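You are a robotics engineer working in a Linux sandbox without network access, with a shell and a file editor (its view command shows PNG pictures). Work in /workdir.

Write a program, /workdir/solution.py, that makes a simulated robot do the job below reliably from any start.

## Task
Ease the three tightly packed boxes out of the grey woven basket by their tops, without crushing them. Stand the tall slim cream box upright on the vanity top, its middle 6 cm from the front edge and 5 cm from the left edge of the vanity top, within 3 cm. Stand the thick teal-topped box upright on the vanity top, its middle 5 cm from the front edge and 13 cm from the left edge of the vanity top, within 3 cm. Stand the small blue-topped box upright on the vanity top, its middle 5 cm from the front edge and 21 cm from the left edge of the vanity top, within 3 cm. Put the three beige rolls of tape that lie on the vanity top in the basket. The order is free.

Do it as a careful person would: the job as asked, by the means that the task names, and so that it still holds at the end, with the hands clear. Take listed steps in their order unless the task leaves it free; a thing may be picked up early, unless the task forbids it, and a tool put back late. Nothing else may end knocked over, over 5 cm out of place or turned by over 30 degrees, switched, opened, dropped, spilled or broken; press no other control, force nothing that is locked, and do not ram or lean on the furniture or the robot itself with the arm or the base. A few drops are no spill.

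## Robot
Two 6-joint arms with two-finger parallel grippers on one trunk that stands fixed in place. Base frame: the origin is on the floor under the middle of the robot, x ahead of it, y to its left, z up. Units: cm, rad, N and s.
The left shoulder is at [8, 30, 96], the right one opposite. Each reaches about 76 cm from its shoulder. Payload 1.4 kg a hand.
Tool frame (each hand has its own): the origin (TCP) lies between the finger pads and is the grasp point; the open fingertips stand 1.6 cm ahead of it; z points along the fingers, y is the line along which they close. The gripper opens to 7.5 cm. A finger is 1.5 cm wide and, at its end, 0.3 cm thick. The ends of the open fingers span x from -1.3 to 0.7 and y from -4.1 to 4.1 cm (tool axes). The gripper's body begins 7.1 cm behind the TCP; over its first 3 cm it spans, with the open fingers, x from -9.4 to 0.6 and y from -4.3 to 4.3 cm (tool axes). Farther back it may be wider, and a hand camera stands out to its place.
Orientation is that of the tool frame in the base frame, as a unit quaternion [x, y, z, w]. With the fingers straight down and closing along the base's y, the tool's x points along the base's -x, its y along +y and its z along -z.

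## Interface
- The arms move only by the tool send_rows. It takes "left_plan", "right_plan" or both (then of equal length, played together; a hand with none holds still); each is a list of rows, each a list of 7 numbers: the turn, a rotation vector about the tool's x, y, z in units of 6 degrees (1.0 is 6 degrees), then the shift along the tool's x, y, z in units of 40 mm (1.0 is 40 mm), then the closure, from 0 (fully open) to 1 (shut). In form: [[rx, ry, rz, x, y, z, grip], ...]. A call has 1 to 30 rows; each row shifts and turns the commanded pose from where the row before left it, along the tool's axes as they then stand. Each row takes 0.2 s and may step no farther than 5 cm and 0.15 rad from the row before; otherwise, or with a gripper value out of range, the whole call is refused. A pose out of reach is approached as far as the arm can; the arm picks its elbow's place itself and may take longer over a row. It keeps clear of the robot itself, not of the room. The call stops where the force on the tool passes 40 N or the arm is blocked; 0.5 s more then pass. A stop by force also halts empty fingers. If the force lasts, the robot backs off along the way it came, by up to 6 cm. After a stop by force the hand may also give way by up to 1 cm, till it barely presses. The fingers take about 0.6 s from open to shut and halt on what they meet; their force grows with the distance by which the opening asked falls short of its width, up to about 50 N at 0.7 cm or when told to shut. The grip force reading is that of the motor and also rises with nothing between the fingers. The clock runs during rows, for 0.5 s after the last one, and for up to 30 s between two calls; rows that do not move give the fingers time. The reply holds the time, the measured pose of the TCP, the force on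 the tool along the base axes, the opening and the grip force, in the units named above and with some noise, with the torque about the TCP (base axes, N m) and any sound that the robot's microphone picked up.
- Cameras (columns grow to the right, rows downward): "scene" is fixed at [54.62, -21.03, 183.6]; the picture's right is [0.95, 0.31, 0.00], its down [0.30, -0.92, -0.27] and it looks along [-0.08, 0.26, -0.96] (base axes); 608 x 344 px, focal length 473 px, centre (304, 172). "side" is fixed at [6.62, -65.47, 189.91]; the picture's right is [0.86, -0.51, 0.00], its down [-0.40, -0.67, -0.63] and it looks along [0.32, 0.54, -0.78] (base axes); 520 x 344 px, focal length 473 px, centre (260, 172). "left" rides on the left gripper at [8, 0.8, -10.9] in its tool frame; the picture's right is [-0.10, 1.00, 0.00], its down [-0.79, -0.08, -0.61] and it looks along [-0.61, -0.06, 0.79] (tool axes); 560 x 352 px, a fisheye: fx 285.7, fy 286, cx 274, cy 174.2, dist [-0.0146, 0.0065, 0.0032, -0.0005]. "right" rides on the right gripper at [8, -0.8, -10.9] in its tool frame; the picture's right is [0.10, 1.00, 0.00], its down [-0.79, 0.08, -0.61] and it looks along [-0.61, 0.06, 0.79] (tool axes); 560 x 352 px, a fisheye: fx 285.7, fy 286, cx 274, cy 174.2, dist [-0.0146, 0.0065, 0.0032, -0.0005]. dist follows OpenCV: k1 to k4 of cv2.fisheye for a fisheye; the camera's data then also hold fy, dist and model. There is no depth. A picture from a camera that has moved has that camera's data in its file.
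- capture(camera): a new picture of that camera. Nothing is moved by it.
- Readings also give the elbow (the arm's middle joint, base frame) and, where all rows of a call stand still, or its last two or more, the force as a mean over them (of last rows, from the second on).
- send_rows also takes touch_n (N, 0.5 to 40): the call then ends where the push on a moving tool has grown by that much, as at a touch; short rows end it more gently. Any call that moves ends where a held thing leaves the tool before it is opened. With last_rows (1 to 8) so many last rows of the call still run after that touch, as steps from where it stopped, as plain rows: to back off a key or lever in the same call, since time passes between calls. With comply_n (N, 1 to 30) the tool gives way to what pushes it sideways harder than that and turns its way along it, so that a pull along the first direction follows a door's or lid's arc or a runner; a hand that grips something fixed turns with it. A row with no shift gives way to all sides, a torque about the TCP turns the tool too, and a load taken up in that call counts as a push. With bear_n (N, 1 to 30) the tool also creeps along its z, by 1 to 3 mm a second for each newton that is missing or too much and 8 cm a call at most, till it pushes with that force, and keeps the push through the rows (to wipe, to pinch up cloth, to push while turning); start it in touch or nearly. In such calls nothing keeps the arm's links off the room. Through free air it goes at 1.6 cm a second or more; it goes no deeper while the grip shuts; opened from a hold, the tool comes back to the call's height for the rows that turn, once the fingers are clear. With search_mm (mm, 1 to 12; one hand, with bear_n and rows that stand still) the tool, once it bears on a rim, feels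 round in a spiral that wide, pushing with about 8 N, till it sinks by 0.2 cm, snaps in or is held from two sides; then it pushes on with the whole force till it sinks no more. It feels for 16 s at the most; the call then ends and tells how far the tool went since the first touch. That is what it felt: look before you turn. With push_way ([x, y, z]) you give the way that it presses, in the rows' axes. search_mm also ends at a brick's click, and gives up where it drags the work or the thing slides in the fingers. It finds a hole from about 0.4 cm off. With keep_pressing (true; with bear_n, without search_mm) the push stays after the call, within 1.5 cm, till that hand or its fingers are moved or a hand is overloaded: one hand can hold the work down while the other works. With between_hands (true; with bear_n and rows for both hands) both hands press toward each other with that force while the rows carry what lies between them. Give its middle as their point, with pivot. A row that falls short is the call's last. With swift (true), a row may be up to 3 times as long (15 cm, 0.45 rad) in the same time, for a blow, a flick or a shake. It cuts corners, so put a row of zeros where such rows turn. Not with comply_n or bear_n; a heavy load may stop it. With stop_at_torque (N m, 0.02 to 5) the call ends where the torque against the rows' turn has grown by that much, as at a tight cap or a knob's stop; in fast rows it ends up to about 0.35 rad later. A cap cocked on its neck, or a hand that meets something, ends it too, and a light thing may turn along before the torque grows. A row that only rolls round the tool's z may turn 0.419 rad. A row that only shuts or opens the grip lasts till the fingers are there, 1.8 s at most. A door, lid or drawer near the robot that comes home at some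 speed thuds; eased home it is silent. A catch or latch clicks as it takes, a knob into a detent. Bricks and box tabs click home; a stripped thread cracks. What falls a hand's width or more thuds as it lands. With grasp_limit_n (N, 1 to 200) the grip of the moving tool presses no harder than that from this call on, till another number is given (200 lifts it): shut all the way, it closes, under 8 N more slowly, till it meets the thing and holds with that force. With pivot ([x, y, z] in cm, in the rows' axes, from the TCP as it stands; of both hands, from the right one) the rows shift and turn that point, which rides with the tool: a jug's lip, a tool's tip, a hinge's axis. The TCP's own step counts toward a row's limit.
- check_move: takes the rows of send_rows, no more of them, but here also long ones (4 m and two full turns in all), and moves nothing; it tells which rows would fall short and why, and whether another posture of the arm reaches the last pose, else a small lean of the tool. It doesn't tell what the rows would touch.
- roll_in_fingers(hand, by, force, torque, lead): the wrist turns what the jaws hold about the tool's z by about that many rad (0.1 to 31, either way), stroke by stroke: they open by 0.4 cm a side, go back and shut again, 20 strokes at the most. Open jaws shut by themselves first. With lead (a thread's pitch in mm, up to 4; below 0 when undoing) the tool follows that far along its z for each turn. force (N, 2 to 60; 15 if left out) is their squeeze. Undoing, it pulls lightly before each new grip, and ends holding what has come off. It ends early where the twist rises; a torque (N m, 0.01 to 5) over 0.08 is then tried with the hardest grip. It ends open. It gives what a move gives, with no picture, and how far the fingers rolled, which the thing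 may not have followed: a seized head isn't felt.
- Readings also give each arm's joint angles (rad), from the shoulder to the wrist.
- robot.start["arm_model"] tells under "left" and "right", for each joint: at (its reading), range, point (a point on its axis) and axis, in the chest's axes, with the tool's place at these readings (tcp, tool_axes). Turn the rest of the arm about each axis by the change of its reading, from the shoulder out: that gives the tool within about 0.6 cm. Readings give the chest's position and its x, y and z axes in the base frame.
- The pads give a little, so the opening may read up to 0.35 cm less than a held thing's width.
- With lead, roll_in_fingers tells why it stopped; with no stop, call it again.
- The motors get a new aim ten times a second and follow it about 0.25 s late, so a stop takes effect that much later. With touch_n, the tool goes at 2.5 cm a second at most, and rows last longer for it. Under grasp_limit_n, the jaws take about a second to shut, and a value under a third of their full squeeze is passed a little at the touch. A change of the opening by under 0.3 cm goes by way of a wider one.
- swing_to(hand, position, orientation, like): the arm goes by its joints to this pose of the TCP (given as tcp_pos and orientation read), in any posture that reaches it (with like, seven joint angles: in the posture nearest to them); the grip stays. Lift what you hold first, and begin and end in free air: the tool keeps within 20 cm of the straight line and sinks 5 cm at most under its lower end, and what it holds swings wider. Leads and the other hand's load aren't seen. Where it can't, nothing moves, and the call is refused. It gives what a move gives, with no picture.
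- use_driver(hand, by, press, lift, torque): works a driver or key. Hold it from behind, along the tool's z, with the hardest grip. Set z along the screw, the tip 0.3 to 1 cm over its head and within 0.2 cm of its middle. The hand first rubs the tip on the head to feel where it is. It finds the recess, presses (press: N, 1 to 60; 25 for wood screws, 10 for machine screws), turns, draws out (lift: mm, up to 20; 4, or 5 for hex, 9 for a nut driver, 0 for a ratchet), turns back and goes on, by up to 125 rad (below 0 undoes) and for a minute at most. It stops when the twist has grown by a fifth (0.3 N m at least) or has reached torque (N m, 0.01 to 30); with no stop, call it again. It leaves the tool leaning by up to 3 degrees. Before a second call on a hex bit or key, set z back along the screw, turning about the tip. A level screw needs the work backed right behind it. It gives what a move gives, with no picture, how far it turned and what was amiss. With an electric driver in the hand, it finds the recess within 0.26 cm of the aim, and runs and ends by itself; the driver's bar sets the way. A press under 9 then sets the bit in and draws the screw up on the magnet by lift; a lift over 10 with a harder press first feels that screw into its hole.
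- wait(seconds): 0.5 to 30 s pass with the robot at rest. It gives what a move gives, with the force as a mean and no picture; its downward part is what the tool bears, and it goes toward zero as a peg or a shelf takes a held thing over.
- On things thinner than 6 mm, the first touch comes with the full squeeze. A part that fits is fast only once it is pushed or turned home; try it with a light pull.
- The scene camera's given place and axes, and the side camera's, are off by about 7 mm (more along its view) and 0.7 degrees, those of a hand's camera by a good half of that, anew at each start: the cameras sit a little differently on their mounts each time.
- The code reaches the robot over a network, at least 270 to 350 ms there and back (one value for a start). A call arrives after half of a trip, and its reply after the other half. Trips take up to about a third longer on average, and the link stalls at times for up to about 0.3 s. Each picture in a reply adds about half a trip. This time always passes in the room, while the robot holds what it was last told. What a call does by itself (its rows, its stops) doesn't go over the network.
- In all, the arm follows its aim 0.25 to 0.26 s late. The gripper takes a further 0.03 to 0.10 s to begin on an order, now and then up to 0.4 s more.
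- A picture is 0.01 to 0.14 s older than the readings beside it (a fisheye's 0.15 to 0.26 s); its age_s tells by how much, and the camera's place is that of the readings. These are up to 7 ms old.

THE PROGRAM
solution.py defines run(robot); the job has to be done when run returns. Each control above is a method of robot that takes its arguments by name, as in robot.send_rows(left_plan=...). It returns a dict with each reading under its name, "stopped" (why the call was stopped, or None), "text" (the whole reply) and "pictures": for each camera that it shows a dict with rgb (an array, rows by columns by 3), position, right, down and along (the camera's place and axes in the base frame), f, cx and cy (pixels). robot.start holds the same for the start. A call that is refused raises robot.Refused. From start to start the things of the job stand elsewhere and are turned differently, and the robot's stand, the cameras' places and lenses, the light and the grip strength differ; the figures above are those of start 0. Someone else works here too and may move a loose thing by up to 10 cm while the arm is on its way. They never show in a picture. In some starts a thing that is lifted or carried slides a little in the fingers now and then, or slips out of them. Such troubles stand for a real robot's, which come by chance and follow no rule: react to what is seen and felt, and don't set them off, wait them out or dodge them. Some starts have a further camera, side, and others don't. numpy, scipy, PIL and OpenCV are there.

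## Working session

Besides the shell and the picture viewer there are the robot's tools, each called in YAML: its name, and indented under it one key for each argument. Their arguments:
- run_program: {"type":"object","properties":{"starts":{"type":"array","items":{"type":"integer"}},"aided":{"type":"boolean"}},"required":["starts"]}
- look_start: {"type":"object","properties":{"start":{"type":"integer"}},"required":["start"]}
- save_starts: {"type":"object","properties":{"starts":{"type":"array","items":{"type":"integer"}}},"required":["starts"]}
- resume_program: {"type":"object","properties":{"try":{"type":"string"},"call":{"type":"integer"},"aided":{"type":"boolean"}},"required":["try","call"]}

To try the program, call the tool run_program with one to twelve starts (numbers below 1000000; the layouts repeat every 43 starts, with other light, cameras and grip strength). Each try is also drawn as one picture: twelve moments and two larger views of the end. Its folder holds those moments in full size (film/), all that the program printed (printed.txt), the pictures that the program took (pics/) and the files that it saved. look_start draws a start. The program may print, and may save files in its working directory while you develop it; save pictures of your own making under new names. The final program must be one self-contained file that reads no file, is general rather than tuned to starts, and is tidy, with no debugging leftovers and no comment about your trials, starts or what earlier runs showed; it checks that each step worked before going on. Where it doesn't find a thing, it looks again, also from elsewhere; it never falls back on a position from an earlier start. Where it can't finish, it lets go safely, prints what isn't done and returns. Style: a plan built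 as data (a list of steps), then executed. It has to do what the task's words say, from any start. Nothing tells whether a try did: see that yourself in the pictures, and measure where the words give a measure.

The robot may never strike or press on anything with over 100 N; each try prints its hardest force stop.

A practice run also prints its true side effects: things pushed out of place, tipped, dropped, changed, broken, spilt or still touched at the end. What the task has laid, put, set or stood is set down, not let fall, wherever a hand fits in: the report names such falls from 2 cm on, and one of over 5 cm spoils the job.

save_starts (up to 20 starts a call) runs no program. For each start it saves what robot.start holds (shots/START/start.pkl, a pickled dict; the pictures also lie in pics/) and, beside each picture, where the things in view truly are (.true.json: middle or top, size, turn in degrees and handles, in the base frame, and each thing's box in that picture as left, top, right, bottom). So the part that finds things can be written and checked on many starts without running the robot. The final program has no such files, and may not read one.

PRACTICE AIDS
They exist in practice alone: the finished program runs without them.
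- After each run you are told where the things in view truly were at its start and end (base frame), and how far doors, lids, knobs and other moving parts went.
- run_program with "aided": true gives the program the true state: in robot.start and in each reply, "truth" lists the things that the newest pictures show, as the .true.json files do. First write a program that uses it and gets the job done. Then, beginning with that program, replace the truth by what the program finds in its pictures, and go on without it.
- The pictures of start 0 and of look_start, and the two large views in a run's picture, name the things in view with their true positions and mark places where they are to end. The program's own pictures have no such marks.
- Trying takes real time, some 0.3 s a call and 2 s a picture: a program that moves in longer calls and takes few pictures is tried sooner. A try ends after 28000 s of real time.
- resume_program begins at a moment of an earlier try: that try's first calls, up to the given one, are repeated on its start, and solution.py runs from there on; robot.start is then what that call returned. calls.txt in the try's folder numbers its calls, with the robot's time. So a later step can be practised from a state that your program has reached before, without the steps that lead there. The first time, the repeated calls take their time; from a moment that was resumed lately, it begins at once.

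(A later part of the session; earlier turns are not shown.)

run_program:
  starts: [1118,1119,1120,1121,1122,1123,1124,1125,1126,1127,1128,1129]

```text
start 1118: the program ran to its end; ended at 367 s after 217 calls; force stops 0; side effects: none; picture: runs/048_start1118/film.png
truly, at the start (base frame, cm): scent refill box middle [67.2, 1.2, 94.5], turned 0.0 degrees; vanity top left end top [66.0, 8.5, 85.0], turned -90.0 degrees; cotton buds box middle [67.2, 5.6, 92.8], turned 0.0 degrees; gauze box middle [67.2, -1.7, 90.3], turned 0.0 degrees; plaster tape roll middle [60.5, -7.5, 85.8], turned -90.0 degrees; woven basket middle [67.2, 2.5, 89.4], turned -90.0 degrees; plaster tape roll middle [54.7, -8.5, 85.8], turned -90.0 degrees; plaster tape roll middle [54.6, -15.5, 85.8], turned -80.0 degrees; hand brush middle [45.2, 48.2, 74.8], turned -90.0 degrees; dustpan middle [48.2, 48.2, 73.6], turned -90.0 degrees; candle glass middle [59.8, 35.8, 111.7], turned -90.0 degrees; first aid tin middle [56.2, 46.8, 111.1], turned -90.0 degrees; first aid tin lid middle [56.2, 46.8, 115.5], turned to -0.0 degrees (shut 0.0, open 100.0); room spray bottle middle [60.4, 23.3, 117.9], turned -160.0 degrees; hand cream sachet middle [65.0, -65.0, 85.2], turned -90.0 degrees
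truly, at the end (base frame, cm): scent refill box middle [57.7, 15.7, 94.1], turned 12.0 degrees; vanity top left end top [66.0, 8.5, 85.0], turned -90.0 degrees; cotton buds box middle [56.7, 8.1, 92.4], turned 2.0 degrees; gauze box middle [56.9, 0.5, 89.9], turned -1.0 degrees; plaster tape roll middle [69.4, -0.3, 87.3], turned -66.0 degrees; woven basket middle [67.0, 2.6, 89.4], turned -90.0 degrees; plaster tape roll middle [69.3, 5.9, 87.1], turned -81.0 degrees; plaster tape roll middle [67.3, 2.0, 86.2], turned -130.0 degrees; candle glass middle [59.8, 35.8, 111.7], turned -90.0 degrees; first aid tin middle [56.2, 46.8, 111.1], turned -90.0 degrees; room spray bottle middle [60.4, 23.3, 117.9], turned -160.0 degrees; first aid tin lid middle [56.2, 46.8, 115.5], turned to -0.0 degrees (shut 0.0, open 100.0); spray trigger middle [59.5, 25.8, 123.8], turned to -0.0 degrees (shut 0.0, open 22.0); toothpaste box middle [58.4, 56.4, 113.0], turned -87.0 degrees; hand brush middle [45.2, 48.2, 74.8], turned -90.0 degrees
truly, parts that move: first aid tin lid turns from 0 (shut) to 100 (open) degrees: -0 at the start, -0 to -0 on the way, -0 at the end; spray trigger turns from 0 (shut) to 22 (open) degrees: -0 at the start, -0 to -0 on the way, -0 at the end; soap dispenser pump slides from 0 (shut) to 14 (open) mm: -0 at the start, -0 to -0 on the way, -0 at the end; green purge knob turns from 0 (shut) to 90 (open) degrees: 0 at the start, 0 to 0 on the way, 0 at the end; heater stop valve turns from 0 (shut) to 90 (open) degrees: 90 at the start, 90 to 90 on the way, 90 at the end; basin tap lever turns from 0 (shut) to 25 (open) degrees: -0 at the start, -0 to -0 on the way, -0 at the end; left vanity door turns from 0 (shut) to 88 (open) degrees: 0 at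 the start, 0 to 0 on the way, 0 at the end; basin tap heat collar turns from 45 (shut) to -45 (open) degrees: 0 at the start, 0 to 0 on the way, 0 at the end

start 1119: the program ran to its end; ended at 354 s after 208 calls; force stops 0; side effects: none; picture: runs/048_start1119/film.png
truly, at the start (base frame, cm): scent refill box middle [67.2, 7.3, 94.5], turned 0.0 degrees; vanity top left end top [66.0, 13.5, 85.0], turned -90.0 degrees; cotton buds box middle [67.2, 11.7, 92.8], turned 0.0 degrees; gauze box middle [67.2, 4.4, 90.3], turned 0.0 degrees; plaster tape roll middle [60.5, -1.4, 85.8], turned -90.0 degrees; woven basket middle [67.2, 8.6, 89.4], turned -90.0 degrees; plaster tape roll middle [54.7, -2.4, 85.8], turned -90.0 degrees; plaster tape roll middle [54.5, -9.4, 85.8], turned 0.0 degrees; hand brush middle [45.2, 53.2, 74.8], turned -90.0 degrees; dustpan middle [48.2, 53.2, 73.6], turned -90.0 degrees; candle glass middle [59.8, 40.8, 111.7], turned -90.0 degrees; hand cream sachet middle [65.0, -60.0, 85.2], turned -90.0 degrees; first aid tin middle [56.2, 51.8, 111.1], turned -90.0 degrees; room spray bottle middle [60.4, 28.3, 117.9], turned -160.0 degrees; squeezed toothpaste tube middle [56.9, -69.0, 85.9], turned -90.0 degrees
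truly, at the end (base frame, cm): scent refill box middle [58.1, 20.8, 94.1], turned 12.0 degrees; vanity top left end top [66.0, 13.5, 85.0], turned -90.0 degrees; cotton buds box middle [56.4, 13.6, 92.4], turned 2.0 degrees; gauze box middle [57.1, 5.6, 89.9], turned -2.0 degrees; plaster tape roll middle [68.4, 12.2, 87.1], turned -166.0 degrees; woven basket middle [66.6, 8.8, 89.4], turned -90.0 degrees; plaster tape roll middle [68.1, 5.0, 87.8], turned 6.0 degrees; plaster tape roll middle [65.8, 8.4, 86.2], turned 87.0 degrees; room spray bottle middle [60.4, 28.3, 117.9], turned -160.0 degrees; spray trigger middle [59.5, 30.8, 123.8], turned to -0.0 degrees (shut 0.0, open 22.0); candle glass middle [59.8, 40.8, 111.7], turned -90.0 degrees; squeezed toothpaste tube middle [56.9, -69.0, 85.9], turned -90.0 degrees; hand cream sachet middle [65.0, -60.0, 85.2], turned -90.0 degrees
truly, parts that move: spray trigger turns from 0 (shut) to 22 (open) degrees: -0 at the start, -0 to -0 on the way, -0 at the end; soap dispenser pump slides from 0 (shut) to 14 (open) mm: -0 at the start, -0 to -0 on the way, -0 at the end; first aid tin lid turns from 0 (shut) to 100 (open) degrees: -0 at the start, -0 to -0 on the way, -0 at the end; basin tap lever turns from 0 (shut) to 25 (open) degrees: -0 at the start, -0 to -0 on the way, -0 at the end; left vanity door turns from 0 (shut) to 88 (open) degrees: 0 at the start, 0 to 0 on the way, 0 at the end

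start 1120: the program ran to its end; ended at 345 s after 193 calls; force stops 0; side effects: none; picture: runs/048_start1120/film.png
truly, at the start (base frame, cm): scent refill box middle [67.2, 6.2, 94.5], turned 0.0 degrees; vanity top left end top [66.0, 13.5, 85.0], turned -90.0 degrees; cotton buds box middle [67.2, 10.6, 92.8], turned 0.0 degrees; gauze box middle [67.2, 3.3, 90.3], turned 0.0 degrees; plaster tape roll middle [60.5, -2.5, 85.8], turned -90.0 degrees; woven basket middle [67.2, 7.5, 89.4], turned -90.0 degrees; plaster tape roll middle [54.7, -3.5, 85.8], turned -90.0 degrees; plaster tape roll middle [54.6, -13.3, 85.8], turned -3.0 degrees; hand brush middle [45.2, 53.2, 74.8], turned -90.0 degrees; dustpan middle [48.2, 53.2, 73.6], turned -90.0 degrees; candle glass middle [59.8, 40.8, 111.7], turned -90.0 degrees; hand cream sachet middle [65.0, -60.0, 85.2], turned -90.0 degrees; first aid tin middle [56.2, 51.8, 111.1], turned -90.0 degrees; room spray bottle middle [60.4, 28.3, 117.9], turned -160.0 degrees; squeezed toothpaste tube middle [56.9, -69.0, 85.9], turned -90.0 degrees; first aid tin lid middle [56.2, 51.8, 115.5], turned to -0.0 degrees (shut 0.0, open 100.0)
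truly, at the end (base frame, cm): scent refill box middle [57.2, 20.4, 94.1], turned 12.0 degrees; vanity top left end top [66.0, 13.5, 85.0], turned -90.0 degrees; cotton buds box middle [56.6, 12.9, 92.4], turned 4.0 degrees; gauze box middle [56.9, 5.2, 89.9], turned 0.0 degrees; plaster tape roll middle [68.9, 6.6, 89.4], turned -76.0 degrees; woven basket middle [66.8, 7.6, 89.4], turned -90.0 degrees; plaster tape roll middle [68.3, 7.5, 86.2], turned -70.0 degrees; plaster tape roll middle [67.3, 6.5, 87.8], turned 44.0 degrees; candle glass middle [59.8, 40.8, 111.7], turned -90.0 degrees; room spray bottle middle [60.4, 28.3, 117.9], turned -160.0 degrees; first aid tin middle [56.2, 51.8, 111.1], turned -90.0 degrees; first aid tin lid middle [56.2, 51.8, 115.5], turned to -0.0 degrees (shut 0.0, open 100.0); spray trigger middle [59.5, 30.8, 123.8], turned to -0.0 degrees (shut 0.0, open 22.0); hand brush middle [45.2, 53.2, 74.8], turned -90.0 degrees
truly, parts that move: first aid tin lid turns from 0 (shut) to 100 (open) degrees: -0 at the start, -0 to -0 on the way, -0 at the end; spray trigger turns from 0 (shut) to 22 (open) degrees: -0 at the start, -0 to -0 on the way, -0 at the end; soap dispenser pump slides from 0 (shut) to 14 (open) mm: -0 at the start, -0 to -0 on the way, -0 at the end; heater stop valve turns from 0 (shut) to 90 (open) degrees: 90 at the start, 90 to 90 on the way, 90 at the end; green purge knob turns from 0 (shut) to 90 (open) degrees: 0 at the start, 0 to 0 on the way, 0 at the end; left vanity door turns from 0 (shut) to 88 (open) degrees: 0 at the start, 0 to 0 on the way, 0 at the end; basin tap lever turns from 0 (shut) to 25 (open) degrees: -0 at the start, -0 to -0 on the way, -0 at the end; basin tap heat collar turns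 from 45 (shut) to -45 (open) degrees: 0 at the start, 0 to 0 on the way, 0 at the end

start 1121: the program ran to its end; ended at 337 s after 201 calls; force stops 0; side effects: none; picture: runs/048_start1121/film.png
truly, at the start (base frame, cm): scent refill box middle [67.2, 6.2, 94.5], turned 0.0 degrees; vanity top left end top [66.0, 13.5, 85.0], turned -90.0 degrees; cotton buds box middle [67.2, 10.6, 92.8], turned 0.0 degrees; gauze box middle [67.2, 3.3, 90.3], turned 0.0 degrees; plaster tape roll middle [60.5, -2.5, 85.8], turned -90.0 degrees; woven basket middle [67.2, 7.5, 89.4], turned -90.0 degrees; plaster tape roll middle [54.7, -3.5, 85.8], turned -90.0 degrees; plaster tape roll middle [54.4, -11.7, 85.8], turned -163.0 degrees; hand brush middle [45.2, 53.2, 74.8], turned -90.0 degrees; dustpan middle [48.2, 53.2, 73.6], turned -90.0 degrees; candle glass middle [59.8, 40.8, 111.7], turned -90.0 degrees; hand cream sachet middle [65.0, -60.0, 85.2], turned -90.0 degrees; room spray bottle middle [60.4, 28.3, 117.9], turned -160.0 degrees; squeezed toothpaste tube middle [56.9, -69.0, 85.9], turned -90.0 degrees
truly, at the end (base frame, cm): scent refill box middle [57.4, 20.6, 94.1], turned 13.0 degrees; vanity top left end top [66.0, 13.5, 85.0], turned -90.0 degrees; cotton buds box middle [56.7, 13.2, 92.4], turned 4.0 degrees; gauze box middle [56.8, 5.2, 89.9], turned -2.0 degrees; plaster tape roll middle [69.3, 5.2, 87.8], turned -110.0 degrees; woven basket middle [66.9, 7.6, 89.4], turned -90.0 degrees; plaster tape roll middle [64.6, 4.2, 87.2], turned -15.0 degrees; plaster tape roll middle [66.6, 7.5, 86.2], turned -125.0 degrees; room spray bottle middle [60.4, 28.3, 117.9], turned -160.0 degrees; spray trigger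 middle [59.5, 30.8, 123.8], turned to -0.0 degrees (shut 0.0, open 22.0); candle glass middle [59.8, 40.8, 111.7], turned -90.0 degrees; squeezed toothpaste tube middle [56.9, -69.0, 85.9], turned -90.0 degrees; hand cream sachet middle [65.0, -60.0, 85.2], turned -90.0 degrees
truly, parts that move: spray trigger turns from 0 (shut) to 22 (open) degrees: -0 at the start, -0 to -0 on the way, -0 at the end; soap dispenser pump slides from 0 (shut) to 14 (open) mm: -0 at the start, -0 to -0 on the way, -0 at the end; heater stop valve turns from 0 (shut) to 90 (open) degrees: 90 at the start, 90 to 90 on the way, 90 at the end; first aid tin lid turns from 0 (shut) to 100 (open) degrees: -0 at the start, -0 to -0 on the way, -0 at the end; green purge knob turns from 0 (shut) to 90 (open) degrees: 0 at the start, 0 to 0 on the way, 0 at the end; basin tap lever turns from 0 (shut) to 25 (open) degrees: -0 at the start, -0 to -0 on the way, -0 at the end; left vanity door turns from 0 (shut) to 88 (open) degrees: 0 at the start, 0 to 0 on the way, 0 at the end; basin tap heat collar turns from 45 (shut) to -45 (open) degrees: 0 at the start, 0 to 0 on the way, 0 at the end

start 1122: the program ran to its end; ended at 331 s after 202 calls; force stops 0; side effects: none; picture: runs/048_start1122/film.png
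truly, at the start (base frame, cm): scent refill box middle [62.2, 6.2, 94.5], turned 0.0 degrees; vanity top left end top [61.0, 13.5, 85.0], turned -90.0 degrees; cotton buds box middle [62.2, 10.6, 92.8], turned 0.0 degrees; gauze box middle [62.2, 3.3, 90.3], turned 0.0 degrees; plaster tape roll middle [55.5, -2.5, 85.8], turned -90.0 degrees; woven basket middle [62.2, 7.5, 89.4], turned -90.0 degrees; plaster tape roll middle [49.7, -3.5, 85.8], turned -90.0 degrees; plaster tape roll middle [50.9, -10.7, 85.8], turned -179.0 degrees; hand brush middle [40.2, 53.2, 74.8], turned -90.0 degrees; dustpan middle [43.2, 53.2, 73.6], turned -90.0 degrees; hand cream sachet middle [60.0, -60.0, 85.2], turned -90.0 degrees; squeezed toothpaste tube middle [51.9, -69.0, 85.9], turned -90.0 degrees; candle glass middle [54.8, 40.8, 111.7], turned -90.0 degrees; squeezed toothpaste tube cap middle [58.8, -69.0, 86.7], turned -90.0 degrees; first aid tin middle [51.2, 51.8, 111.1], turned -90.0 degrees
truly, at the end (base frame, cm): scent refill box middle [52.2, 20.6, 94.1], turned 12.0 degrees; vanity top left end top [61.0, 13.5, 85.0], turned -90.0 degrees; cotton buds box middle [51.7, 13.2, 92.4], turned 4.0 degrees; gauze box middle [51.7, 5.3, 89.9], turned 0.0 degrees; plaster tape roll middle [64.2, 7.7, 87.4], turned -57.0 degrees; woven basket middle [61.9, 7.7, 89.4], turned -90.0 degrees; plaster tape roll middle [61.5, 6.3, 86.2], turned -57.0 degrees; plaster tape roll middle [64.2, 12.4, 87.8], turned 6.0 degrees; room spray bottle middle [55.4, 28.3, 117.9], turned -160.0 degrees; spray trigger middle [54.5, 30.8, 123.8], turned to -0.0 degrees (shut 0.0, open 22.0); squeezed toothpaste tube middle [51.9, -69.0, 85.9], turned -90.0 degrees; hand cream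 sachet middle [60.0, -60.0, 85.2], turned -90.0 degrees; candle glass middle [54.8, 40.8, 111.7], turned -90.0 degrees; squeezed toothpaste tube cap middle [58.8, -69.0, 86.7], turned -90.0 degrees
truly, parts that move: first aid tin lid turns from 0 (shut) to 100 (open) degrees: -0 at the start, -0 to -0 on the way, -0 at the end; spray trigger turns from 0 (shut) to 22 (open) degrees: -0 at the start, -0 to -0 on the way, -0 at the end; soap dispenser pump slides from 0 (shut) to 14 (open) mm: -0 at the start, -0 to -0 on the way, -0 at the end; heater stop valve turns from 0 (shut) to 90 (open) degrees: 90 at the start, 90 to 90 on the way, 90 at the end; left vanity door turns from 0 (shut) to 88 (open) degrees: 0 at the start, 0 to 0 on the way, 0 at the end; basin tap lever turns from 0 (shut) to 25 (open) degrees: -0 at the start, -0 to -0 on the way, -0 at the end; basin tap heat collar turns from 45 (shut) to -45 (open) degrees: 0 at the start, 0 to 0 on the way, 0 at the end

start 1123: the program ran to its end; ended at 413 s after 251 calls; force stops 0; side effects: none; picture: runs/048_start1123/film.png
truly, at the start (base frame, cm): scent refill box middle [68.3, 6.2, 94.5], turned 0.0 degrees; vanity top left end top [66.0, 13.5, 85.0], turned -90.0 degrees; cotton buds box middle [68.3, 10.6, 92.8], turned 0.0 degrees; gauze box middle [68.3, 3.3, 90.3], turned 0.0 degrees; plaster tape roll middle [61.6, -2.5, 85.8], turned -90.0 degrees; woven basket middle [68.3, 7.6, 89.4], turned -90.0 degrees; plaster tape roll middle [55.8, -3.5, 85.8], turned -90.0 degrees; plaster tape roll middle [53.6, -15.8, 85.8], turned 94.0 degrees; hand brush middle [45.2, 53.2, 74.8], turned -90.0 degrees; dustpan middle [48.2, 53.2, 73.6], turned -90.0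 degrees; candle glass middle [59.8, 40.8, 111.7], turned -90.0 degrees; hand cream sachet middle [65.0, -60.0, 85.2], turned -90.0 degrees; first aid tin middle [56.2, 51.8, 111.1], turned -90.0 degrees; room spray bottle middle [60.4, 28.3, 117.9], turned -160.0 degrees; squeezed toothpaste tube middle [56.9, -69.0, 85.9], turned -90.0 degrees; first aid tin lid middle [56.2, 51.8, 115.5], turned to -0.0 degrees (shut 0.0, open 100.0)
truly, at the end (base frame, cm): scent refill box middle [57.1, 20.4, 94.1], turned 15.0 degrees; vanity top left end top [66.0, 13.5, 85.0], turned -90.0 degrees; cotton buds box middle [56.8, 12.8, 92.4], turned 6.0 degrees; gauze box middle [56.8, 5.1, 89.9], turned -1.0 degrees; plaster tape roll middle [68.8, 11.0, 87.0], turned -63.0 degrees; woven basket middle [68.1, 7.6, 89.4], turned -90.0 degrees; plaster tape roll middle [69.9, 4.2, 87.3], turned -68.0 degrees; plaster tape roll middle [67.3, 6.3, 86.2], turned 133.0 degrees; room spray bottle middle [60.4, 28.3, 117.9], turned -160.0 degrees; candle glass middle [59.8, 40.8, 111.7], turned -90.0 degrees; first aid tin middle [56.2, 51.8, 111.1], turned -90.0 degrees; first aid tin lid middle [56.2, 51.8, 115.5], turned to -0.0 degrees (shut 0.0, open 100.0); spray trigger middle [59.5, 30.8, 123.8], turned to -0.0 degrees (shut 0.0, open 22.0)
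truly, parts that move: first aid tin lid turns from 0 (shut) to 100 (open) degrees: -0 at the start, -0 to -0 on the way, -0 at the end; spray trigger turns from 0 (shut) to 22 (open) degrees: -0 at the start, -0 to -0 on the way, -0 at the end; soap dispenser pump slides from 0 (shut) to 14 (open) mm: -0 at the start, -0 to -0 on the way, -0 at the end; green purge knob turns from 0 (shut) to 90 (open) degrees: 0 at the start, 0 to 0 on the way, 0 at the end; heater stop valve turns from 0 (shut) to 90 (open) degrees: 90 at the start, 90 to 90 on the way, 90 at the end; basin tap lever turns from 0 (shut) to 25 (open) degrees: -0 at the start, -0 to -0 on the way, -0 at the end; basin tap heat collar turns from 45 (shut) to -45 (open) degrees: 0 at the start, 0 to 0 on the way, 0 at the end; left vanity door turns from 0 (shut) to 88 (open) degrees: 0 at the start, 0 to 0 on the way, 0 at the end
put roll 3 of 3 in the basket: the fingers missed the roll 2

start 1124: the program ran to its end; ended at 338 s after 200 calls; force stops 0; side effects: none; picture: runs/048_start1124/film.png
truly, at the start (base frame, cm): scent refill box middle [72.2, 7.6, 94.5], turned 0.0 degrees; vanity top left end top [71.0, 13.5, 85.0], turned -90.0 degrees; cotton buds box middle [72.2, 12.0, 92.8], turned 0.0 degrees; gauze box middle [72.2, 4.7, 90.3], turned 0.0 degrees; plaster tape roll middle [65.5, -1.1, 85.8], turned -90.0 degrees; woven basket middle [72.2, 8.9, 89.4], turned -90.0 degrees; plaster tape roll middle [59.7, -2.1, 85.8], turned -90.0 degrees; plaster tape roll middle [59.7, -8.1, 85.8], turned -90.0 degrees; hand brush middle [50.2, 53.2, 74.8], turned -90.0 degrees; dustpan middle [53.2, 53.2, 73.6], turned -90.0 degrees; candle glass middle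 [64.8, 40.8, 111.7], turned -90.0 degrees; hand cream sachet middle [70.0, -60.0, 85.2], turned -90.0 degrees; first aid tin middle [61.2, 51.8, 111.1], turned -90.0 degrees; room spray bottle middle [65.4, 28.3, 117.9], turned -160.0 degrees
truly, at the end (base frame, cm): scent refill box middle [61.7, 20.2, 94.1], turned 14.0 degrees; cotton buds box middle [61.4, 12.7, 92.4], turned 3.0 degrees; gauze box middle [61.5, 4.9, 89.9], turned 0.0 degrees; plaster tape roll middle [72.9, 7.2, 86.2], turned -84.0 degrees; woven basket middle [71.9, 9.0, 89.4], turned -90.0 degrees; plaster tape roll middle [69.2, 5.6, 88.0], turned -61.0 degrees; plaster tape roll middle [74.3, 12.1, 86.2], turned 134.0 degrees; room spray bottle middle [65.4, 28.3, 117.9], turned -160.0 degrees; candle glass middle [64.8, 40.8, 111.7], turned -90.0 degrees; spray trigger middle [64.5, 30.8, 123.8], turned to -0.0 degrees (shut 0.0, open 22.0); first aid tin middle [61.2, 51.8, 111.1], turned -90.0 degrees; first aid tin lid middle [61.2, 51.8, 115.5], turned to -0.0 degrees (shut 0.0, open 100.0)
truly, parts that move: spray trigger turns from 0 (shut) to 22 (open) degrees: -0 at the start, -0 to -0 on the way, -0 at the end; soap dispenser pump slides from 0 (shut) to 14 (open) mm: -0 at the start, -0 to -0 on the way, -0 at the end; first aid tin lid turns from 0 (shut) to 100 (open) degrees: -0 at the start, -0 to -0 on the way, -0 at the end; green purge knob turns from 0 (shut) to 90 (open) degrees: 0 at the start, 0 to 0 on the way, 0 at the end; basin tap lever turns from 0 (shut) to 25 (open) degrees: -0 at the start, -0 to -0 on the way, -0 at the end; left vanity door turns from 0 (shut) to 88 (open) degrees: 0 at the start, 0 to 0 on the way, 0 at the end

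start 1125: the program ran to its end; ended at 489 s after 279 calls; force stops 0; side effects: none; picture: runs/048_start1125/film.png
truly, at the start (base frame, cm): scent refill box middle [62.2, 6.2, 94.5], turned 0.0 degrees; vanity top left end top [61.0, 13.5, 85.0], turned -90.0 degrees; cotton buds box middle [62.2, 10.6, 92.8], turned 0.0 degrees; gauze box middle [62.2, 3.3, 90.3], turned 0.0 degrees; plaster tape roll middle [55.5, -2.5, 85.8], turned -90.0 degrees; woven basket middle [62.2, 7.5, 89.4], turned -90.0 degrees; plaster tape roll middle [49.7, -3.5, 85.8], turned -90.0 degrees; plaster tape roll middle [49.1, -11.3, 85.8], turned -175.0 degrees; hand brush middle [40.2, 53.2, 74.8], turned -90.0 degrees; dustpan middle [43.2, 53.2, 73.6], turned -90.0 degrees; hand cream sachet middle [60.0, -60.0, 85.2], turned -90.0 degrees; squeezed toothpaste tube middle [51.9, -69.0, 85.9], turned -90.0 degrees; candle glass middle [54.8, 40.8, 111.7], turned -90.0 degrees; squeezed toothpaste tube cap middle [58.8, -69.0, 86.7], turned -90.0 degrees; first aid tin middle [51.2, 51.8, 111.1], turned -90.0 degrees
truly, at the end (base frame, cm): scent refill box middle [52.1, 20.2, 94.1], turned 14.0 degrees; vanity top left end top [61.0, 13.5, 85.0], turned -90.0 degrees; cotton buds box middle [51.5, 12.9, 92.4], turned 6.0 degrees; gauze box middle [52.0, 5.2, 89.9], turned 1.0 degrees; plaster tape roll middle [62.2, 6.4, 89.2], turned -16.0 degrees; woven basket middle [61.9, 7.8, 89.4], turned -88.0 degrees; plaster tape roll middle [61.7, 11.0, 87.8], turned 155.0 degrees; plaster tape roll middle [62.2, 6.4, 86.2], turned -132.0 degrees; candle glass middle [54.8, 40.8, 111.7], turned -90.0 degrees; room spray bottle middle [55.4,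 28.3, 117.9], turned -160.0 degrees; first aid tin middle [51.2, 51.8, 111.1], turned -90.0 degrees; first aid tin lid middle [51.2, 51.8, 115.5], turned to -0.0 degrees (shut 0.0, open 100.0); spray trigger middle [54.5, 30.8, 123.8], turned to -0.0 degrees (shut 0.0, open 22.0); hand brush middle [40.2, 53.2, 74.8], turned -90.0 degrees; eucalyptus lotion bottle middle [61.5, 50.2, 115.9], turned -70.0 degrees; toothpaste box middle [53.4, 61.4, 113.0], turned -87.0 degrees
truly, parts that move: first aid tin lid turns from 0 (shut) to 100 (open) degrees: -0 at the start, -0 to -0 on the way, -0 at the end; spray trigger turns from 0 (shut) to 22 (open) degrees: -0 at the start, -0 to -0 on the way, -0 at the end; soap dispenser pump slides from 0 (shut) to 14 (open) mm: -0 at the start, -0 to -0 on the way, -0 at the end; heater stop valve turns from 0 (shut) to 90 (open) degrees: 90 at the start, 90 to 90 on the way, 90 at the end; basin tap lever turns from 0 (shut) to 25 (open) degrees: -0 at the start, -0 to -0 on the way, -0 at the end; left vanity door turns from 0 (shut) to 88 (open) degrees: 0 at the start, 0 to 0 on the way, 0 at the end; basin tap heat collar turns from 45 (shut) to -45 (open) degrees: 0 at the start, 0 to 0 on the way, 0 at the end
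stand the cream box 6 cm from the front edge and 5 cm from the left edge: the cream has slid down in the fingers
stand the blue box 5 cm from the front edge and 21 cm from the left edge: the blue has slid down in the fingers
put roll 1 of 3 in the basket: the way leads out of reach

start 1126: the program ran to its end; ended at 334 s after 202 calls; force stops 0; side effects: none; picture: runs/048_start1126/film.png
truly, at the start (base frame, cm): scent refill box middle [67.2, 11.2, 94.5], turned 0.0 degrees; vanity top left end top [66.0, 18.5, 85.0], turned -90.0 degrees; cotton buds box middle [67.2, 15.6, 92.8], turned 0.0 degrees; gauze box middle [67.2, 8.3, 90.3], turned 0.0 degrees; plaster tape roll middle [60.5, 2.5, 85.8], turned -90.0 degrees; woven basket middle [67.2, 12.5, 89.4], turned -90.0 degrees; plaster tape roll middle [54.7, 1.5, 85.8], turned -90.0 degrees; plaster tape roll middle [54.1, -5.6, 85.8], turned -97.0 degrees; hand cream sachet middle [65.0, -55.0, 85.2], turned -90.0 degrees; squeezed toothpaste tube middle [56.9, -64.0, 85.9], turned -90.0 degrees; hand brush middle [45.2, 58.2, 74.8], turned -90.0 degrees; candle glass middle [59.8, 45.8, 111.7], turned -90.0 degrees; room spray bottle middle [60.4, 33.3, 117.9], turned -160.0 degrees; dustpan middle [48.2, 58.2, 73.6], turned -90.0 degrees; squeezed toothpaste tube cap middle [63.8, -64.0, 86.7], turned -90.0 degrees
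truly, at the end (base frame, cm): scent refill box middle [57.0, 25.4, 94.1], turned 14.0 degrees; vanity top left end top [66.0, 18.5, 85.0], turned -90.0 degrees; cotton buds box middle [56.4, 17.8, 92.4], turned 6.0 degrees; gauze box middle [56.8, 9.9, 89.9], turned 0.0 degrees; plaster tape roll middle [68.9, 13.4, 87.8], turned -74.0 degrees; woven basket middle [66.7, 12.8, 89.4], turned -90.0 degrees; plaster tape roll middle [64.2, 11.1, 87.0], turned -71.0 degrees; plaster tape roll middle [68.9, 11.7, 86.2], turned -38.0 degrees; room spray bottle middle [60.4, 33.3, 117.9], turned -160.0 degrees; spray trigger middle [59.5, 35.8, 123.8], turned to -0.0 degrees (shut 0.0, open 22.0); squeezed toothpaste tube middle [56.9, -64.0, 85.9], turned -90.0 degrees; candle glass middle [59.8, 45.8, 111.7], turned -90.0 degrees; hand cream sachet middle [65.0, -55.0, 85.2], turned -90.0 degrees; squeezed toothpaste tube cap middle [63.8, -64.0, 86.7], turned -90.0 degrees
truly, parts that move: spray trigger turns from 0 (shut) to 22 (open) degrees: -0 at the start, -0 to -0 on the way, -0 at the end; soap dispenser pump slides from 0 (shut) to 14 (open) mm: -0 at the start, -0 to -0 on the way, -0 at the end; first aid tin lid turns from 0 (shut) to 100 (open) degrees: -0 at the start, -0 to -0 on the way, -0 at the end; heater stop valve turns from 0 (shut) to 90 (open) degrees: 90 at the start, 90 to 90 on the way, 90 at the end; basin tap lever turns from 0 (shut) to 25 (open) degrees: -0 at the start, -0 to -0 on the way, -0 at the end; left vanity door turns from 0 (shut) to 88 (open) degrees: 0 at the start, 0 to 0 on the way, 0 at the end; basin tap heat collar turns from 45 (shut) to -45 (open) degrees: 0 at the start, 0 to 0 on the way, 0 at the end

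start 1127: the program ran to its end; ended at 327 s after 200 calls; force stops 0; side effects: none; picture: runs/048_start1127/film.png
truly, at the start (base frame, cm): scent refill box middle [67.2, 6.2, 94.5], turned 0.0 degrees; vanity top left end top [66.0, 13.5, 85.0], turned -90.0 degrees; cotton buds box middle [67.2, 10.6, 92.8], turned 0.0 degrees; gauze box middle [67.2, 3.3, 90.3], turned 0.0 degrees; plaster tape roll middle [60.5, -2.5, 85.8], turned -90.0 degrees; woven basket middle [67.2, 7.5, 89.4], turned -90.0 degrees; plaster tape roll middle [54.7, -3.5, 85.8], turned -90.0 degrees; plaster tape roll middle [55.0, -11.0, 85.8], turned -95.0 degrees; hand brush middle [45.2, 53.2, 74.8], turned -90.0 degrees; dustpan middle [48.2, 53.2, 73.6], turned -90.0 degrees; candle glass middle [59.8, 40.8, 111.7], turned -90.0 degrees; hand cream sachet middle [65.0, -60.0, 85.2], turned -90.0 degrees; first aid tin middle [56.2, 51.8, 111.1], turned -90.0 degrees; room spray bottle middle [60.4, 28.3, 117.9], turned -160.0 degrees; first aid tin lid middle [56.2, 51.8, 115.5], turned to -0.0 degrees (shut 0.0, open 100.0); squeezed toothpaste tube middle [56.9, -69.0, 85.9], turned -90.0 degrees
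truly, at the end (base frame, cm): scent refill box middle [57.1, 20.4, 94.1], turned 14.0 degrees; vanity top left end top [66.0, 13.5, 85.0], turned -90.0 degrees; cotton buds box middle [56.6, 12.9, 92.4], turned 5.0 degrees; gauze box middle [56.8, 5.3, 89.9], turned -1.0 degrees; plaster tape roll middle [66.8, 5.6, 88.6], turned -69.0 degrees; woven basket middle [66.8, 7.7, 89.4], turned -90.0 degrees; plaster tape roll middle [65.5, 6.4, 86.2], turned -62.0 degrees; plaster tape roll middle [69.2, 9.3, 87.0], turned -68.0 degrees; room spray bottle middle [60.4, 28.3, 117.9], turned -160.0 degrees; spray trigger middle [59.5, 30.8, 123.8], turned to -0.0 degrees (shut 0.0, open 22.0); candle glass middle [59.8, 40.8, 111.7], turned -90.0 degrees; squeezed toothpaste tube middle [56.9, -69.0, 85.9], turned -90.0 degrees; hand cream sachet middle [65.0, -60.0, 85.2], turned -90.0 degrees
truly, parts that move: first aid tin lid turns from 0 (shut) to 100 (open) degrees: -0 at the start, -0 to -0 on the way, -0 at the end; spray trigger turns from 0 (shut) to 22 (open) degrees: -0 at the start, -0 to -0 on the way, -0 at the end; soap dispenser pump slides from 0 (shut) to 14 (open) mm: -0 at the start, -0 to -0 on the way, -0 at the end; heater stop valve turns from 0 (shut) to 90 (open) degrees: 90 at the start, 90 to 90 on the way, 90 at the end; green purge knob turns from 0 (shut) to 90 (open) degrees: 0 at the start, 0 to 0 on the way, 0 at the end; left vanity door turns from 0 (shut) to 88 (open) degrees: 0 at the start, 0 to 0 on the way, 0 at the end; basin tap lever turns from 0 (shut) to 25 (open) degrees: -0 at the start, -0 to -0 on the way, -0 at the end; basin tap heat collar turns from 45 (shut) to -45 (open) degrees: 0 at the start, 0 to 0 on the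 way, 0 at the end

start 1128: the program ran to its end; ended at 365 s after 218 calls; force stops 0; side effects: none; picture: runs/048_start1128/film.png
truly, at the start (base frame, cm): scent refill box middle [62.2, 6.2, 94.5], turned 0.0 degrees; vanity top left end top [61.0, 13.5, 85.0], turned -90.0 degrees; cotton buds box middle [62.2, 10.6, 92.8], turned 0.0 degrees; gauze box middle [62.2, 3.3, 90.3], turned 0.0 degrees; plaster tape roll middle [55.5, -2.5, 85.8], turned -90.0 degrees; woven basket middle [62.2, 7.5, 89.4], turned -90.0 degrees; plaster tape roll middle [49.7, -3.5, 85.8], turned -90.0 degrees; plaster tape roll middle [50.3, -11.3, 85.8], turned 12.0 degrees; hand brush middle [40.2, 53.2, 74.8], turned -90.0 degrees; dustpan middle [43.2, 53.2, 73.6], turned -90.0 degrees; hand cream sachet middle [60.0, -60.0, 85.2], turned -90.0 degrees; squeezed toothpaste tube middle [51.9, -69.0, 85.9], turned -90.0 degrees; candle glass middle [54.8, 40.8, 111.7], turned -90.0 degrees; squeezed toothpaste tube cap middle [58.8, -69.0, 86.7], turned -90.0 degrees; first aid tin middle [51.2, 51.8, 111.1], turned -90.0 degrees
truly, at the end (base frame, cm): scent refill box middle [52.1, 20.3, 94.1], turned 13.0 degrees; vanity top left end top [61.0, 13.5, 85.0], turned -90.0 degrees; cotton buds box middle [52.0, 12.9, 92.4], turned 5.0 degrees; gauze box middle [52.1, 5.1, 89.9], turned 0.0 degrees; plaster tape roll middle [61.3, 6.8, 89.4], turned -66.0 degrees; woven basket middle [62.1, 7.6, 89.4], turned -90.0 degrees; plaster tape roll middle [63.1, 6.9, 87.8], turned 60.0 degrees; room spray bottle middle [55.4, 28.3, 117.9], turned -160.0 degrees; spray trigger middle [54.5, 30.8, 123.8], turned to -0.0 degrees (shut 0.0, open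 22.0); squeezed toothpaste tube middle [51.9, -69.0, 85.9], turned -90.0 degrees; hand cream sachet middle [60.0, -60.0, 85.2], turned -90.0 degrees; candle glass middle [54.8, 40.8, 111.7], turned -90.0 degrees; squeezed toothpaste tube cap middle [58.8, -69.0, 86.7], turned -90.0 degrees
truly, parts that move: first aid tin lid turns from 0 (shut) to 100 (open) degrees: -0 at the start, -0 to -0 on the way, -0 at the end; spray trigger turns from 0 (shut) to 22 (open) degrees: -0 at the start, -0 to -0 on the way, -0 at the end; soap dispenser pump slides from 0 (shut) to 14 (open) mm: -0 at the start, -0 to -0 on the way, -0 at the end; heater stop valve turns from 0 (shut) to 90 (open) degrees: 90 at the start, 90 to 90 on the way, 90 at the end; left vanity door turns from 0 (shut) to 88 (open) degrees: 0 at the start, 0 to 0 on the way, 0 at the end; basin tap lever turns from 0 (shut) to 25 (open) degrees: -0 at the start, -0 to -0 on the way, -0 at the end; basin tap heat collar turns from 45 (shut) to -45 (open) degrees: 0 at the start, 0 to 0 on the way, 0 at the end

start 1129: the program ran to its end; ended at 350 s after 201 calls; force stops 0; side effects: none; picture: runs/048_start1129/film.png
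truly, at the start (base frame, cm): scent refill box middle [62.2, 11.2, 94.5], turned 0.0 degrees; vanity top left end top [61.0, 18.5, 85.0], turned -90.0 degrees; cotton buds box middle [62.2, 15.6, 92.8], turned 0.0 degrees; gauze box middle [62.2, 8.3, 90.3], turned 0.0 degrees; plaster tape roll middle [55.5, 2.5, 85.8], turned -90.0 degrees; woven basket middle [62.2, 12.5, 89.4], turned -90.0 degrees; plaster tape roll middle [49.7, 1.5, 85.8], turned -90.0 degrees; plaster tape roll middle [49.3, -6.8, 85.8], turned 14.0 degrees; hand cream sachet middle [60.0, -55.0, 85.2], turned -90.0 degrees; room spray bottle middle [55.4, 33.3, 117.9], turned -160.0 degrees; candle glass middle [54.8, 45.8, 111.7], turned -90.0 degrees; squeezed toothpaste tube middle [51.9, -64.0, 85.9], turned -90.0 degrees; squeezed toothpaste tube cap middle [58.8, -64.0, 86.7], turned -90.0 degrees; first aid tin middle [51.2, 56.8, 111.1], turned -90.0 degrees; hand brush middle [40.2, 58.2, 74.8], turned -90.0 degrees; dustpan middle [43.2, 58.2, 73.6], turned -90.0 degrees
truly, at the end (base frame, cm): scent refill box middle [52.1, 25.7, 94.1], turned 13.0 degrees; vanity top left end top [61.0, 18.5, 85.0], turned -90.0 degrees; cotton buds box middle [51.5, 18.0, 92.4], turned 4.0 degrees; gauze box middle [52.0, 10.1, 89.9], turned 0.0 degrees; plaster tape roll middle [59.7, 9.8, 86.2], turned -52.0 degrees; woven basket middle [61.7, 12.7, 89.4], turned -90.0 degrees; plaster tape roll middle [65.0, 9.4, 87.8], turned -74.0 degrees; plaster tape roll middle [63.6, 14.1, 86.2], turned 46.0 degrees; room spray bottle middle [55.4, 33.3, 117.9], turned -160.0 degrees; squeezed toothpaste tube middle [51.9, -64.0, 85.9], turned -90.0 degrees; spray trigger middle [54.5, 35.8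, 123.8], turned to -0.0 degrees (shut 0.0, open 22.0); hand cream sachet middle [60.0, -55.0, 85.2], turned -90.0 degrees; squeezed toothpaste tube cap middle [58.8, -64.0, 86.7], turned -90.0 degrees; candle glass middle [54.8, 45.8, 111.7], turned -90.0 degrees
truly, parts that move: first aid tin lid turns from 0 (shut) to 100 (open) degrees: -0 at the start, -0 to -0 on the way, -0 at the end; spray trigger turns from 0 (shut) to 22 (open) degrees: -0 at the start, -0 to -0 on the way, -0 at the end; soap dispenser pump slides from 0 (shut) to 14 (open) mm: -0 at the start, -0 to -0 on the way, -0 at the end; basin tap lever turns from 0 (shut) to 25 (open) degrees: -0 at the start, -0 to -0 on the way, -0 at the end; left vanity door turns from 0 (shut) to 88 (open) degrees: 0 at the start, 0 to 0 on the way, 0 at the end; basin tap heat collar turns from 45 (shut) to -45 (open) degrees: 0 at the start, 0 to 0 on the way, 0 at the end
```

View /workdir/runs/048_start1128/film.png

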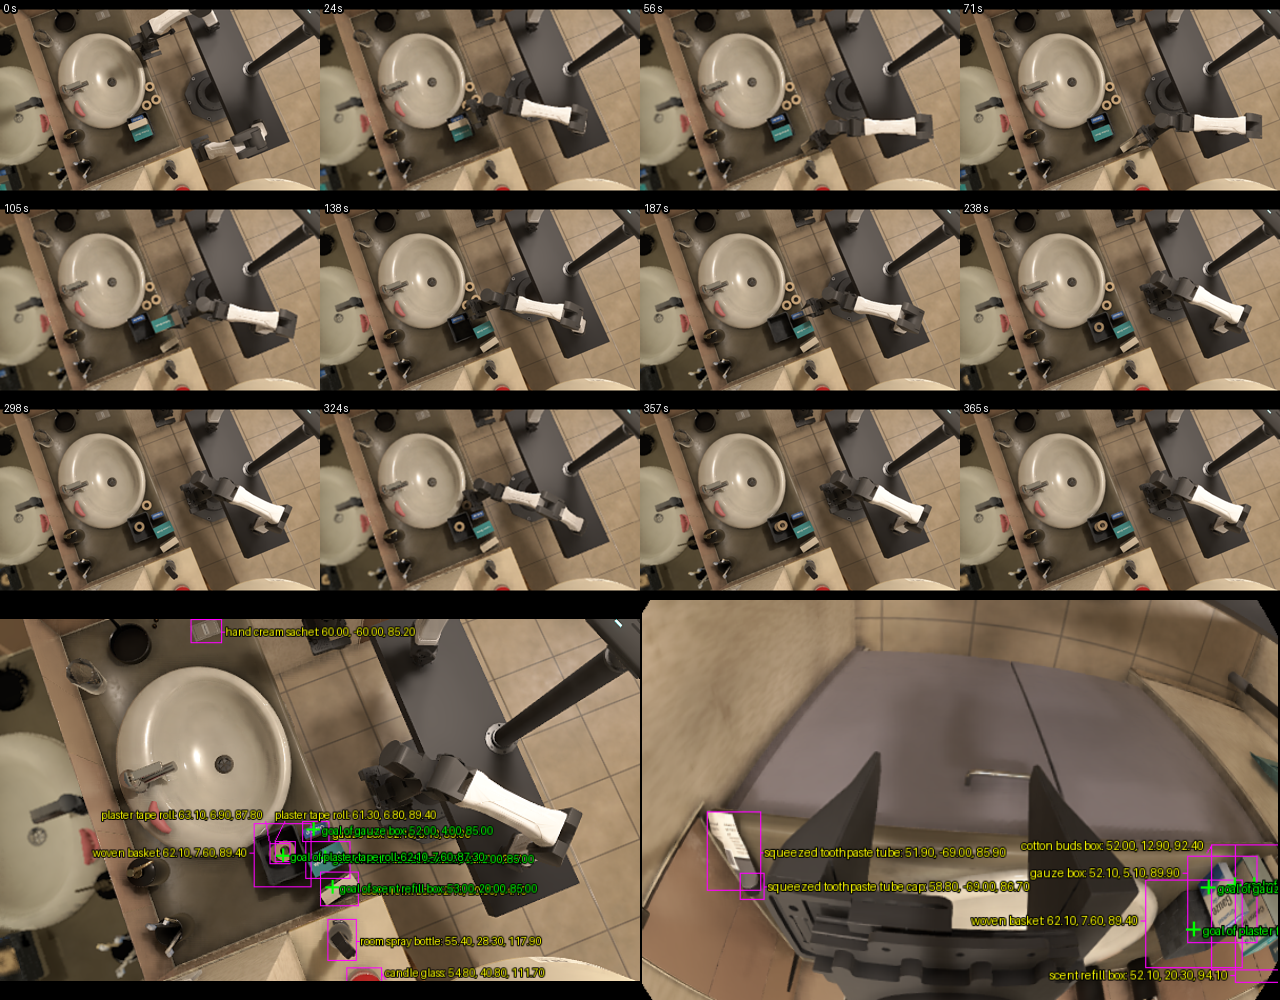

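View /workdir/runs/048_start1125/film.png

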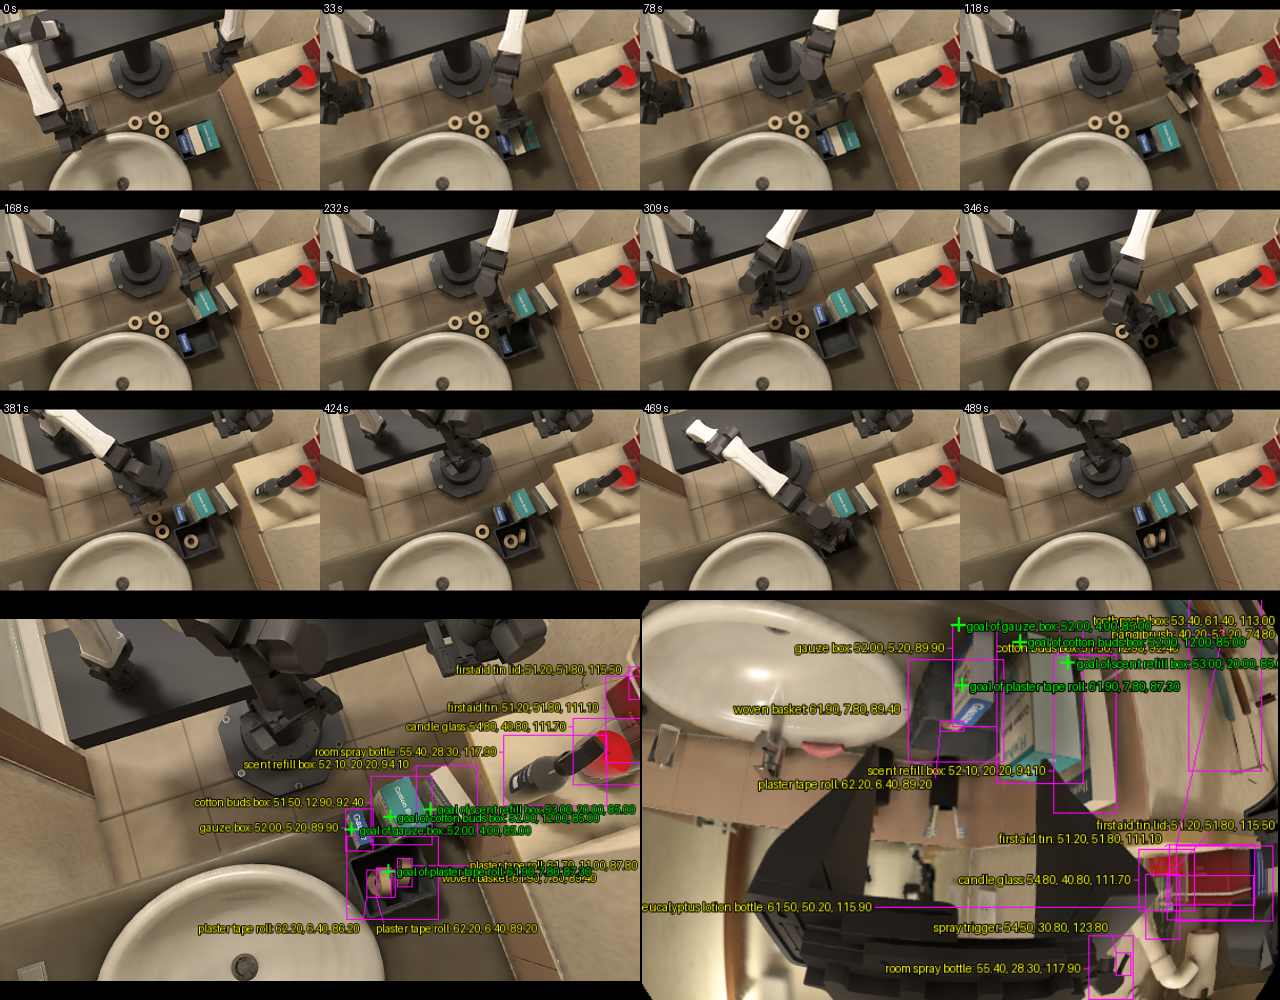

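```bash
cd /workdir; cat summ.py | head -40; ls runs/048_start1125 runs/048_start1125/film; cat runs/048_start1125/printed.txt
```

```text
import json,pickle,glob,sys
import numpy as np
for s in range(0,60):
    t=json.load(open(f'shots/{s}/pics/000_scene.true.json'))['things']
    d=pickle.load(open(f'shots/{s}/start.pkl','rb'))
    v=[x for x in t if 'vanity' in x['name']]
    v=v[0]['top'] if v else None
    fr=v[0]-14; le=v[1]+11.5
    b=[x for x in t if 'basket' in x['name']][0]
    r=[x for x in t if 'roll' in x['name']]
    oth=[x['name'] for x in t if not any(k in x['name'] for k in ['box','roll','basket','vanity','brush','dustpan','candle','first aid','spray','sachet'])]
    print(s,int('side' in d['pictures']), np.round(d['pictures']['scene']['position']).astype(int), 'F,L',fr,le,'bask',round(b['centre'][0]-fr,1),round(le-b['centre'][1],1),b['yaw'],[(round(x['centre'][0]-fr,1),round(le-x['centre'][1],1)) for x in r],np.round(d['left_tcp_pos']).astype(int),np.round(d['right_tcp_pos']).astype(int),oth)
runs/048_start1125:
calls.txt
film
film.png
pics
printed.txt
solution.py

runs/048_start1125/film:
00_0s.png
01_33s.png
02_78s.png
03_118s.png
04_168s.png
05_232s.png
06_309s.png
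07_346s.png
08_381s.png
09_424s.png
10_469s.png
11_489s.png
stand the cream box 6 cm from the front edge and 5 cm from the left edge: the cream has slid down in the fingers
stand the blue box 5 cm from the front edge and 21 cm from the left edge: the blue has slid down in the fingers
put roll 1 of 3 in the basket: the way leads out of reach
```

```bash
cd /workdir; awk '$2>=305 && $2<=385' runs/048_start1125/calls.txt | tr '\n' ';'; echo; ls runs/048_start1125/pics | tail -70 | tr '\n' ' '
```

```text
189 307.0 s send_rows;190 308.7 s send_rows;191 309.1 s capture;192 309.9 s capture;193 313.1 s send_rows;194 313.5 s capture;195 315.7 s send_rows;196 316.1 s capture;197 320.1 s send_rows;198 322.0 s send_rows;199 330.6 s send_rows;200 331.0 s capture;201 332.3 s capture;202 335.0 s send_rows;203 337.0 s send_rows;204 338.8 s send_rows;205 340.7 s send_rows;206 341.0 s capture;207 341.7 s capture;208 345.8 s send_rows;209 346.2 s capture;210 346.9 s capture;211 352.3 s send_rows;212 353.8 s send_rows;213 354.1 s capture;214 355.3 s capture;215 355.8 s capture;216 356.9 s capture;217 364.3 s send_rows;218 370.6 s send_rows;219 372.0 s send_rows;220 372.3 s capture;221 379.1 s send_rows;222 380.4 s send_rows;223 380.8 s capture;224 381.6 s capture;
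239_scene.json 239_scene.png 240_side.json 240_side.png 243_left.json 243_left.png 244_scene.json 244_scene.png 245_side.json 245_side.png 246_scene.json 246_scene.png 250_right.json 250_right.png 254_scene.json 254_scene.png 255_right.json 255_right.png 257_right.json 257_right.png 259_right.json 259_right.png 264_right.json 264_right.png 265_scene.json 265_scene.png 270_scene.json 270_scene.png 271_side.json 271_side.png 274_right.json 274_right.png 275_scene.json 275_scene.png 276_side.json 276_side.png 277_scene.json 277_scene.png 280_scene.json 280_scene.png 281_right.json 281_right.png 283_right.json 283_right.png 287_right.json 287_right.png 293_right.json 293_right.png 294_scene.json 294_scene.png 299_scene.json 299_scene.png 300_side.json 300_side.png 303_right.json 303_right.png 304_scene.json 304_scene.png 305_side.json 305_side.png 306_scene.json 306_scene.png 307_side.json 307_side.png 310_right.json 310_right.png 311_scene.json 311_scene.png 312_side.json 312_side.png 
```

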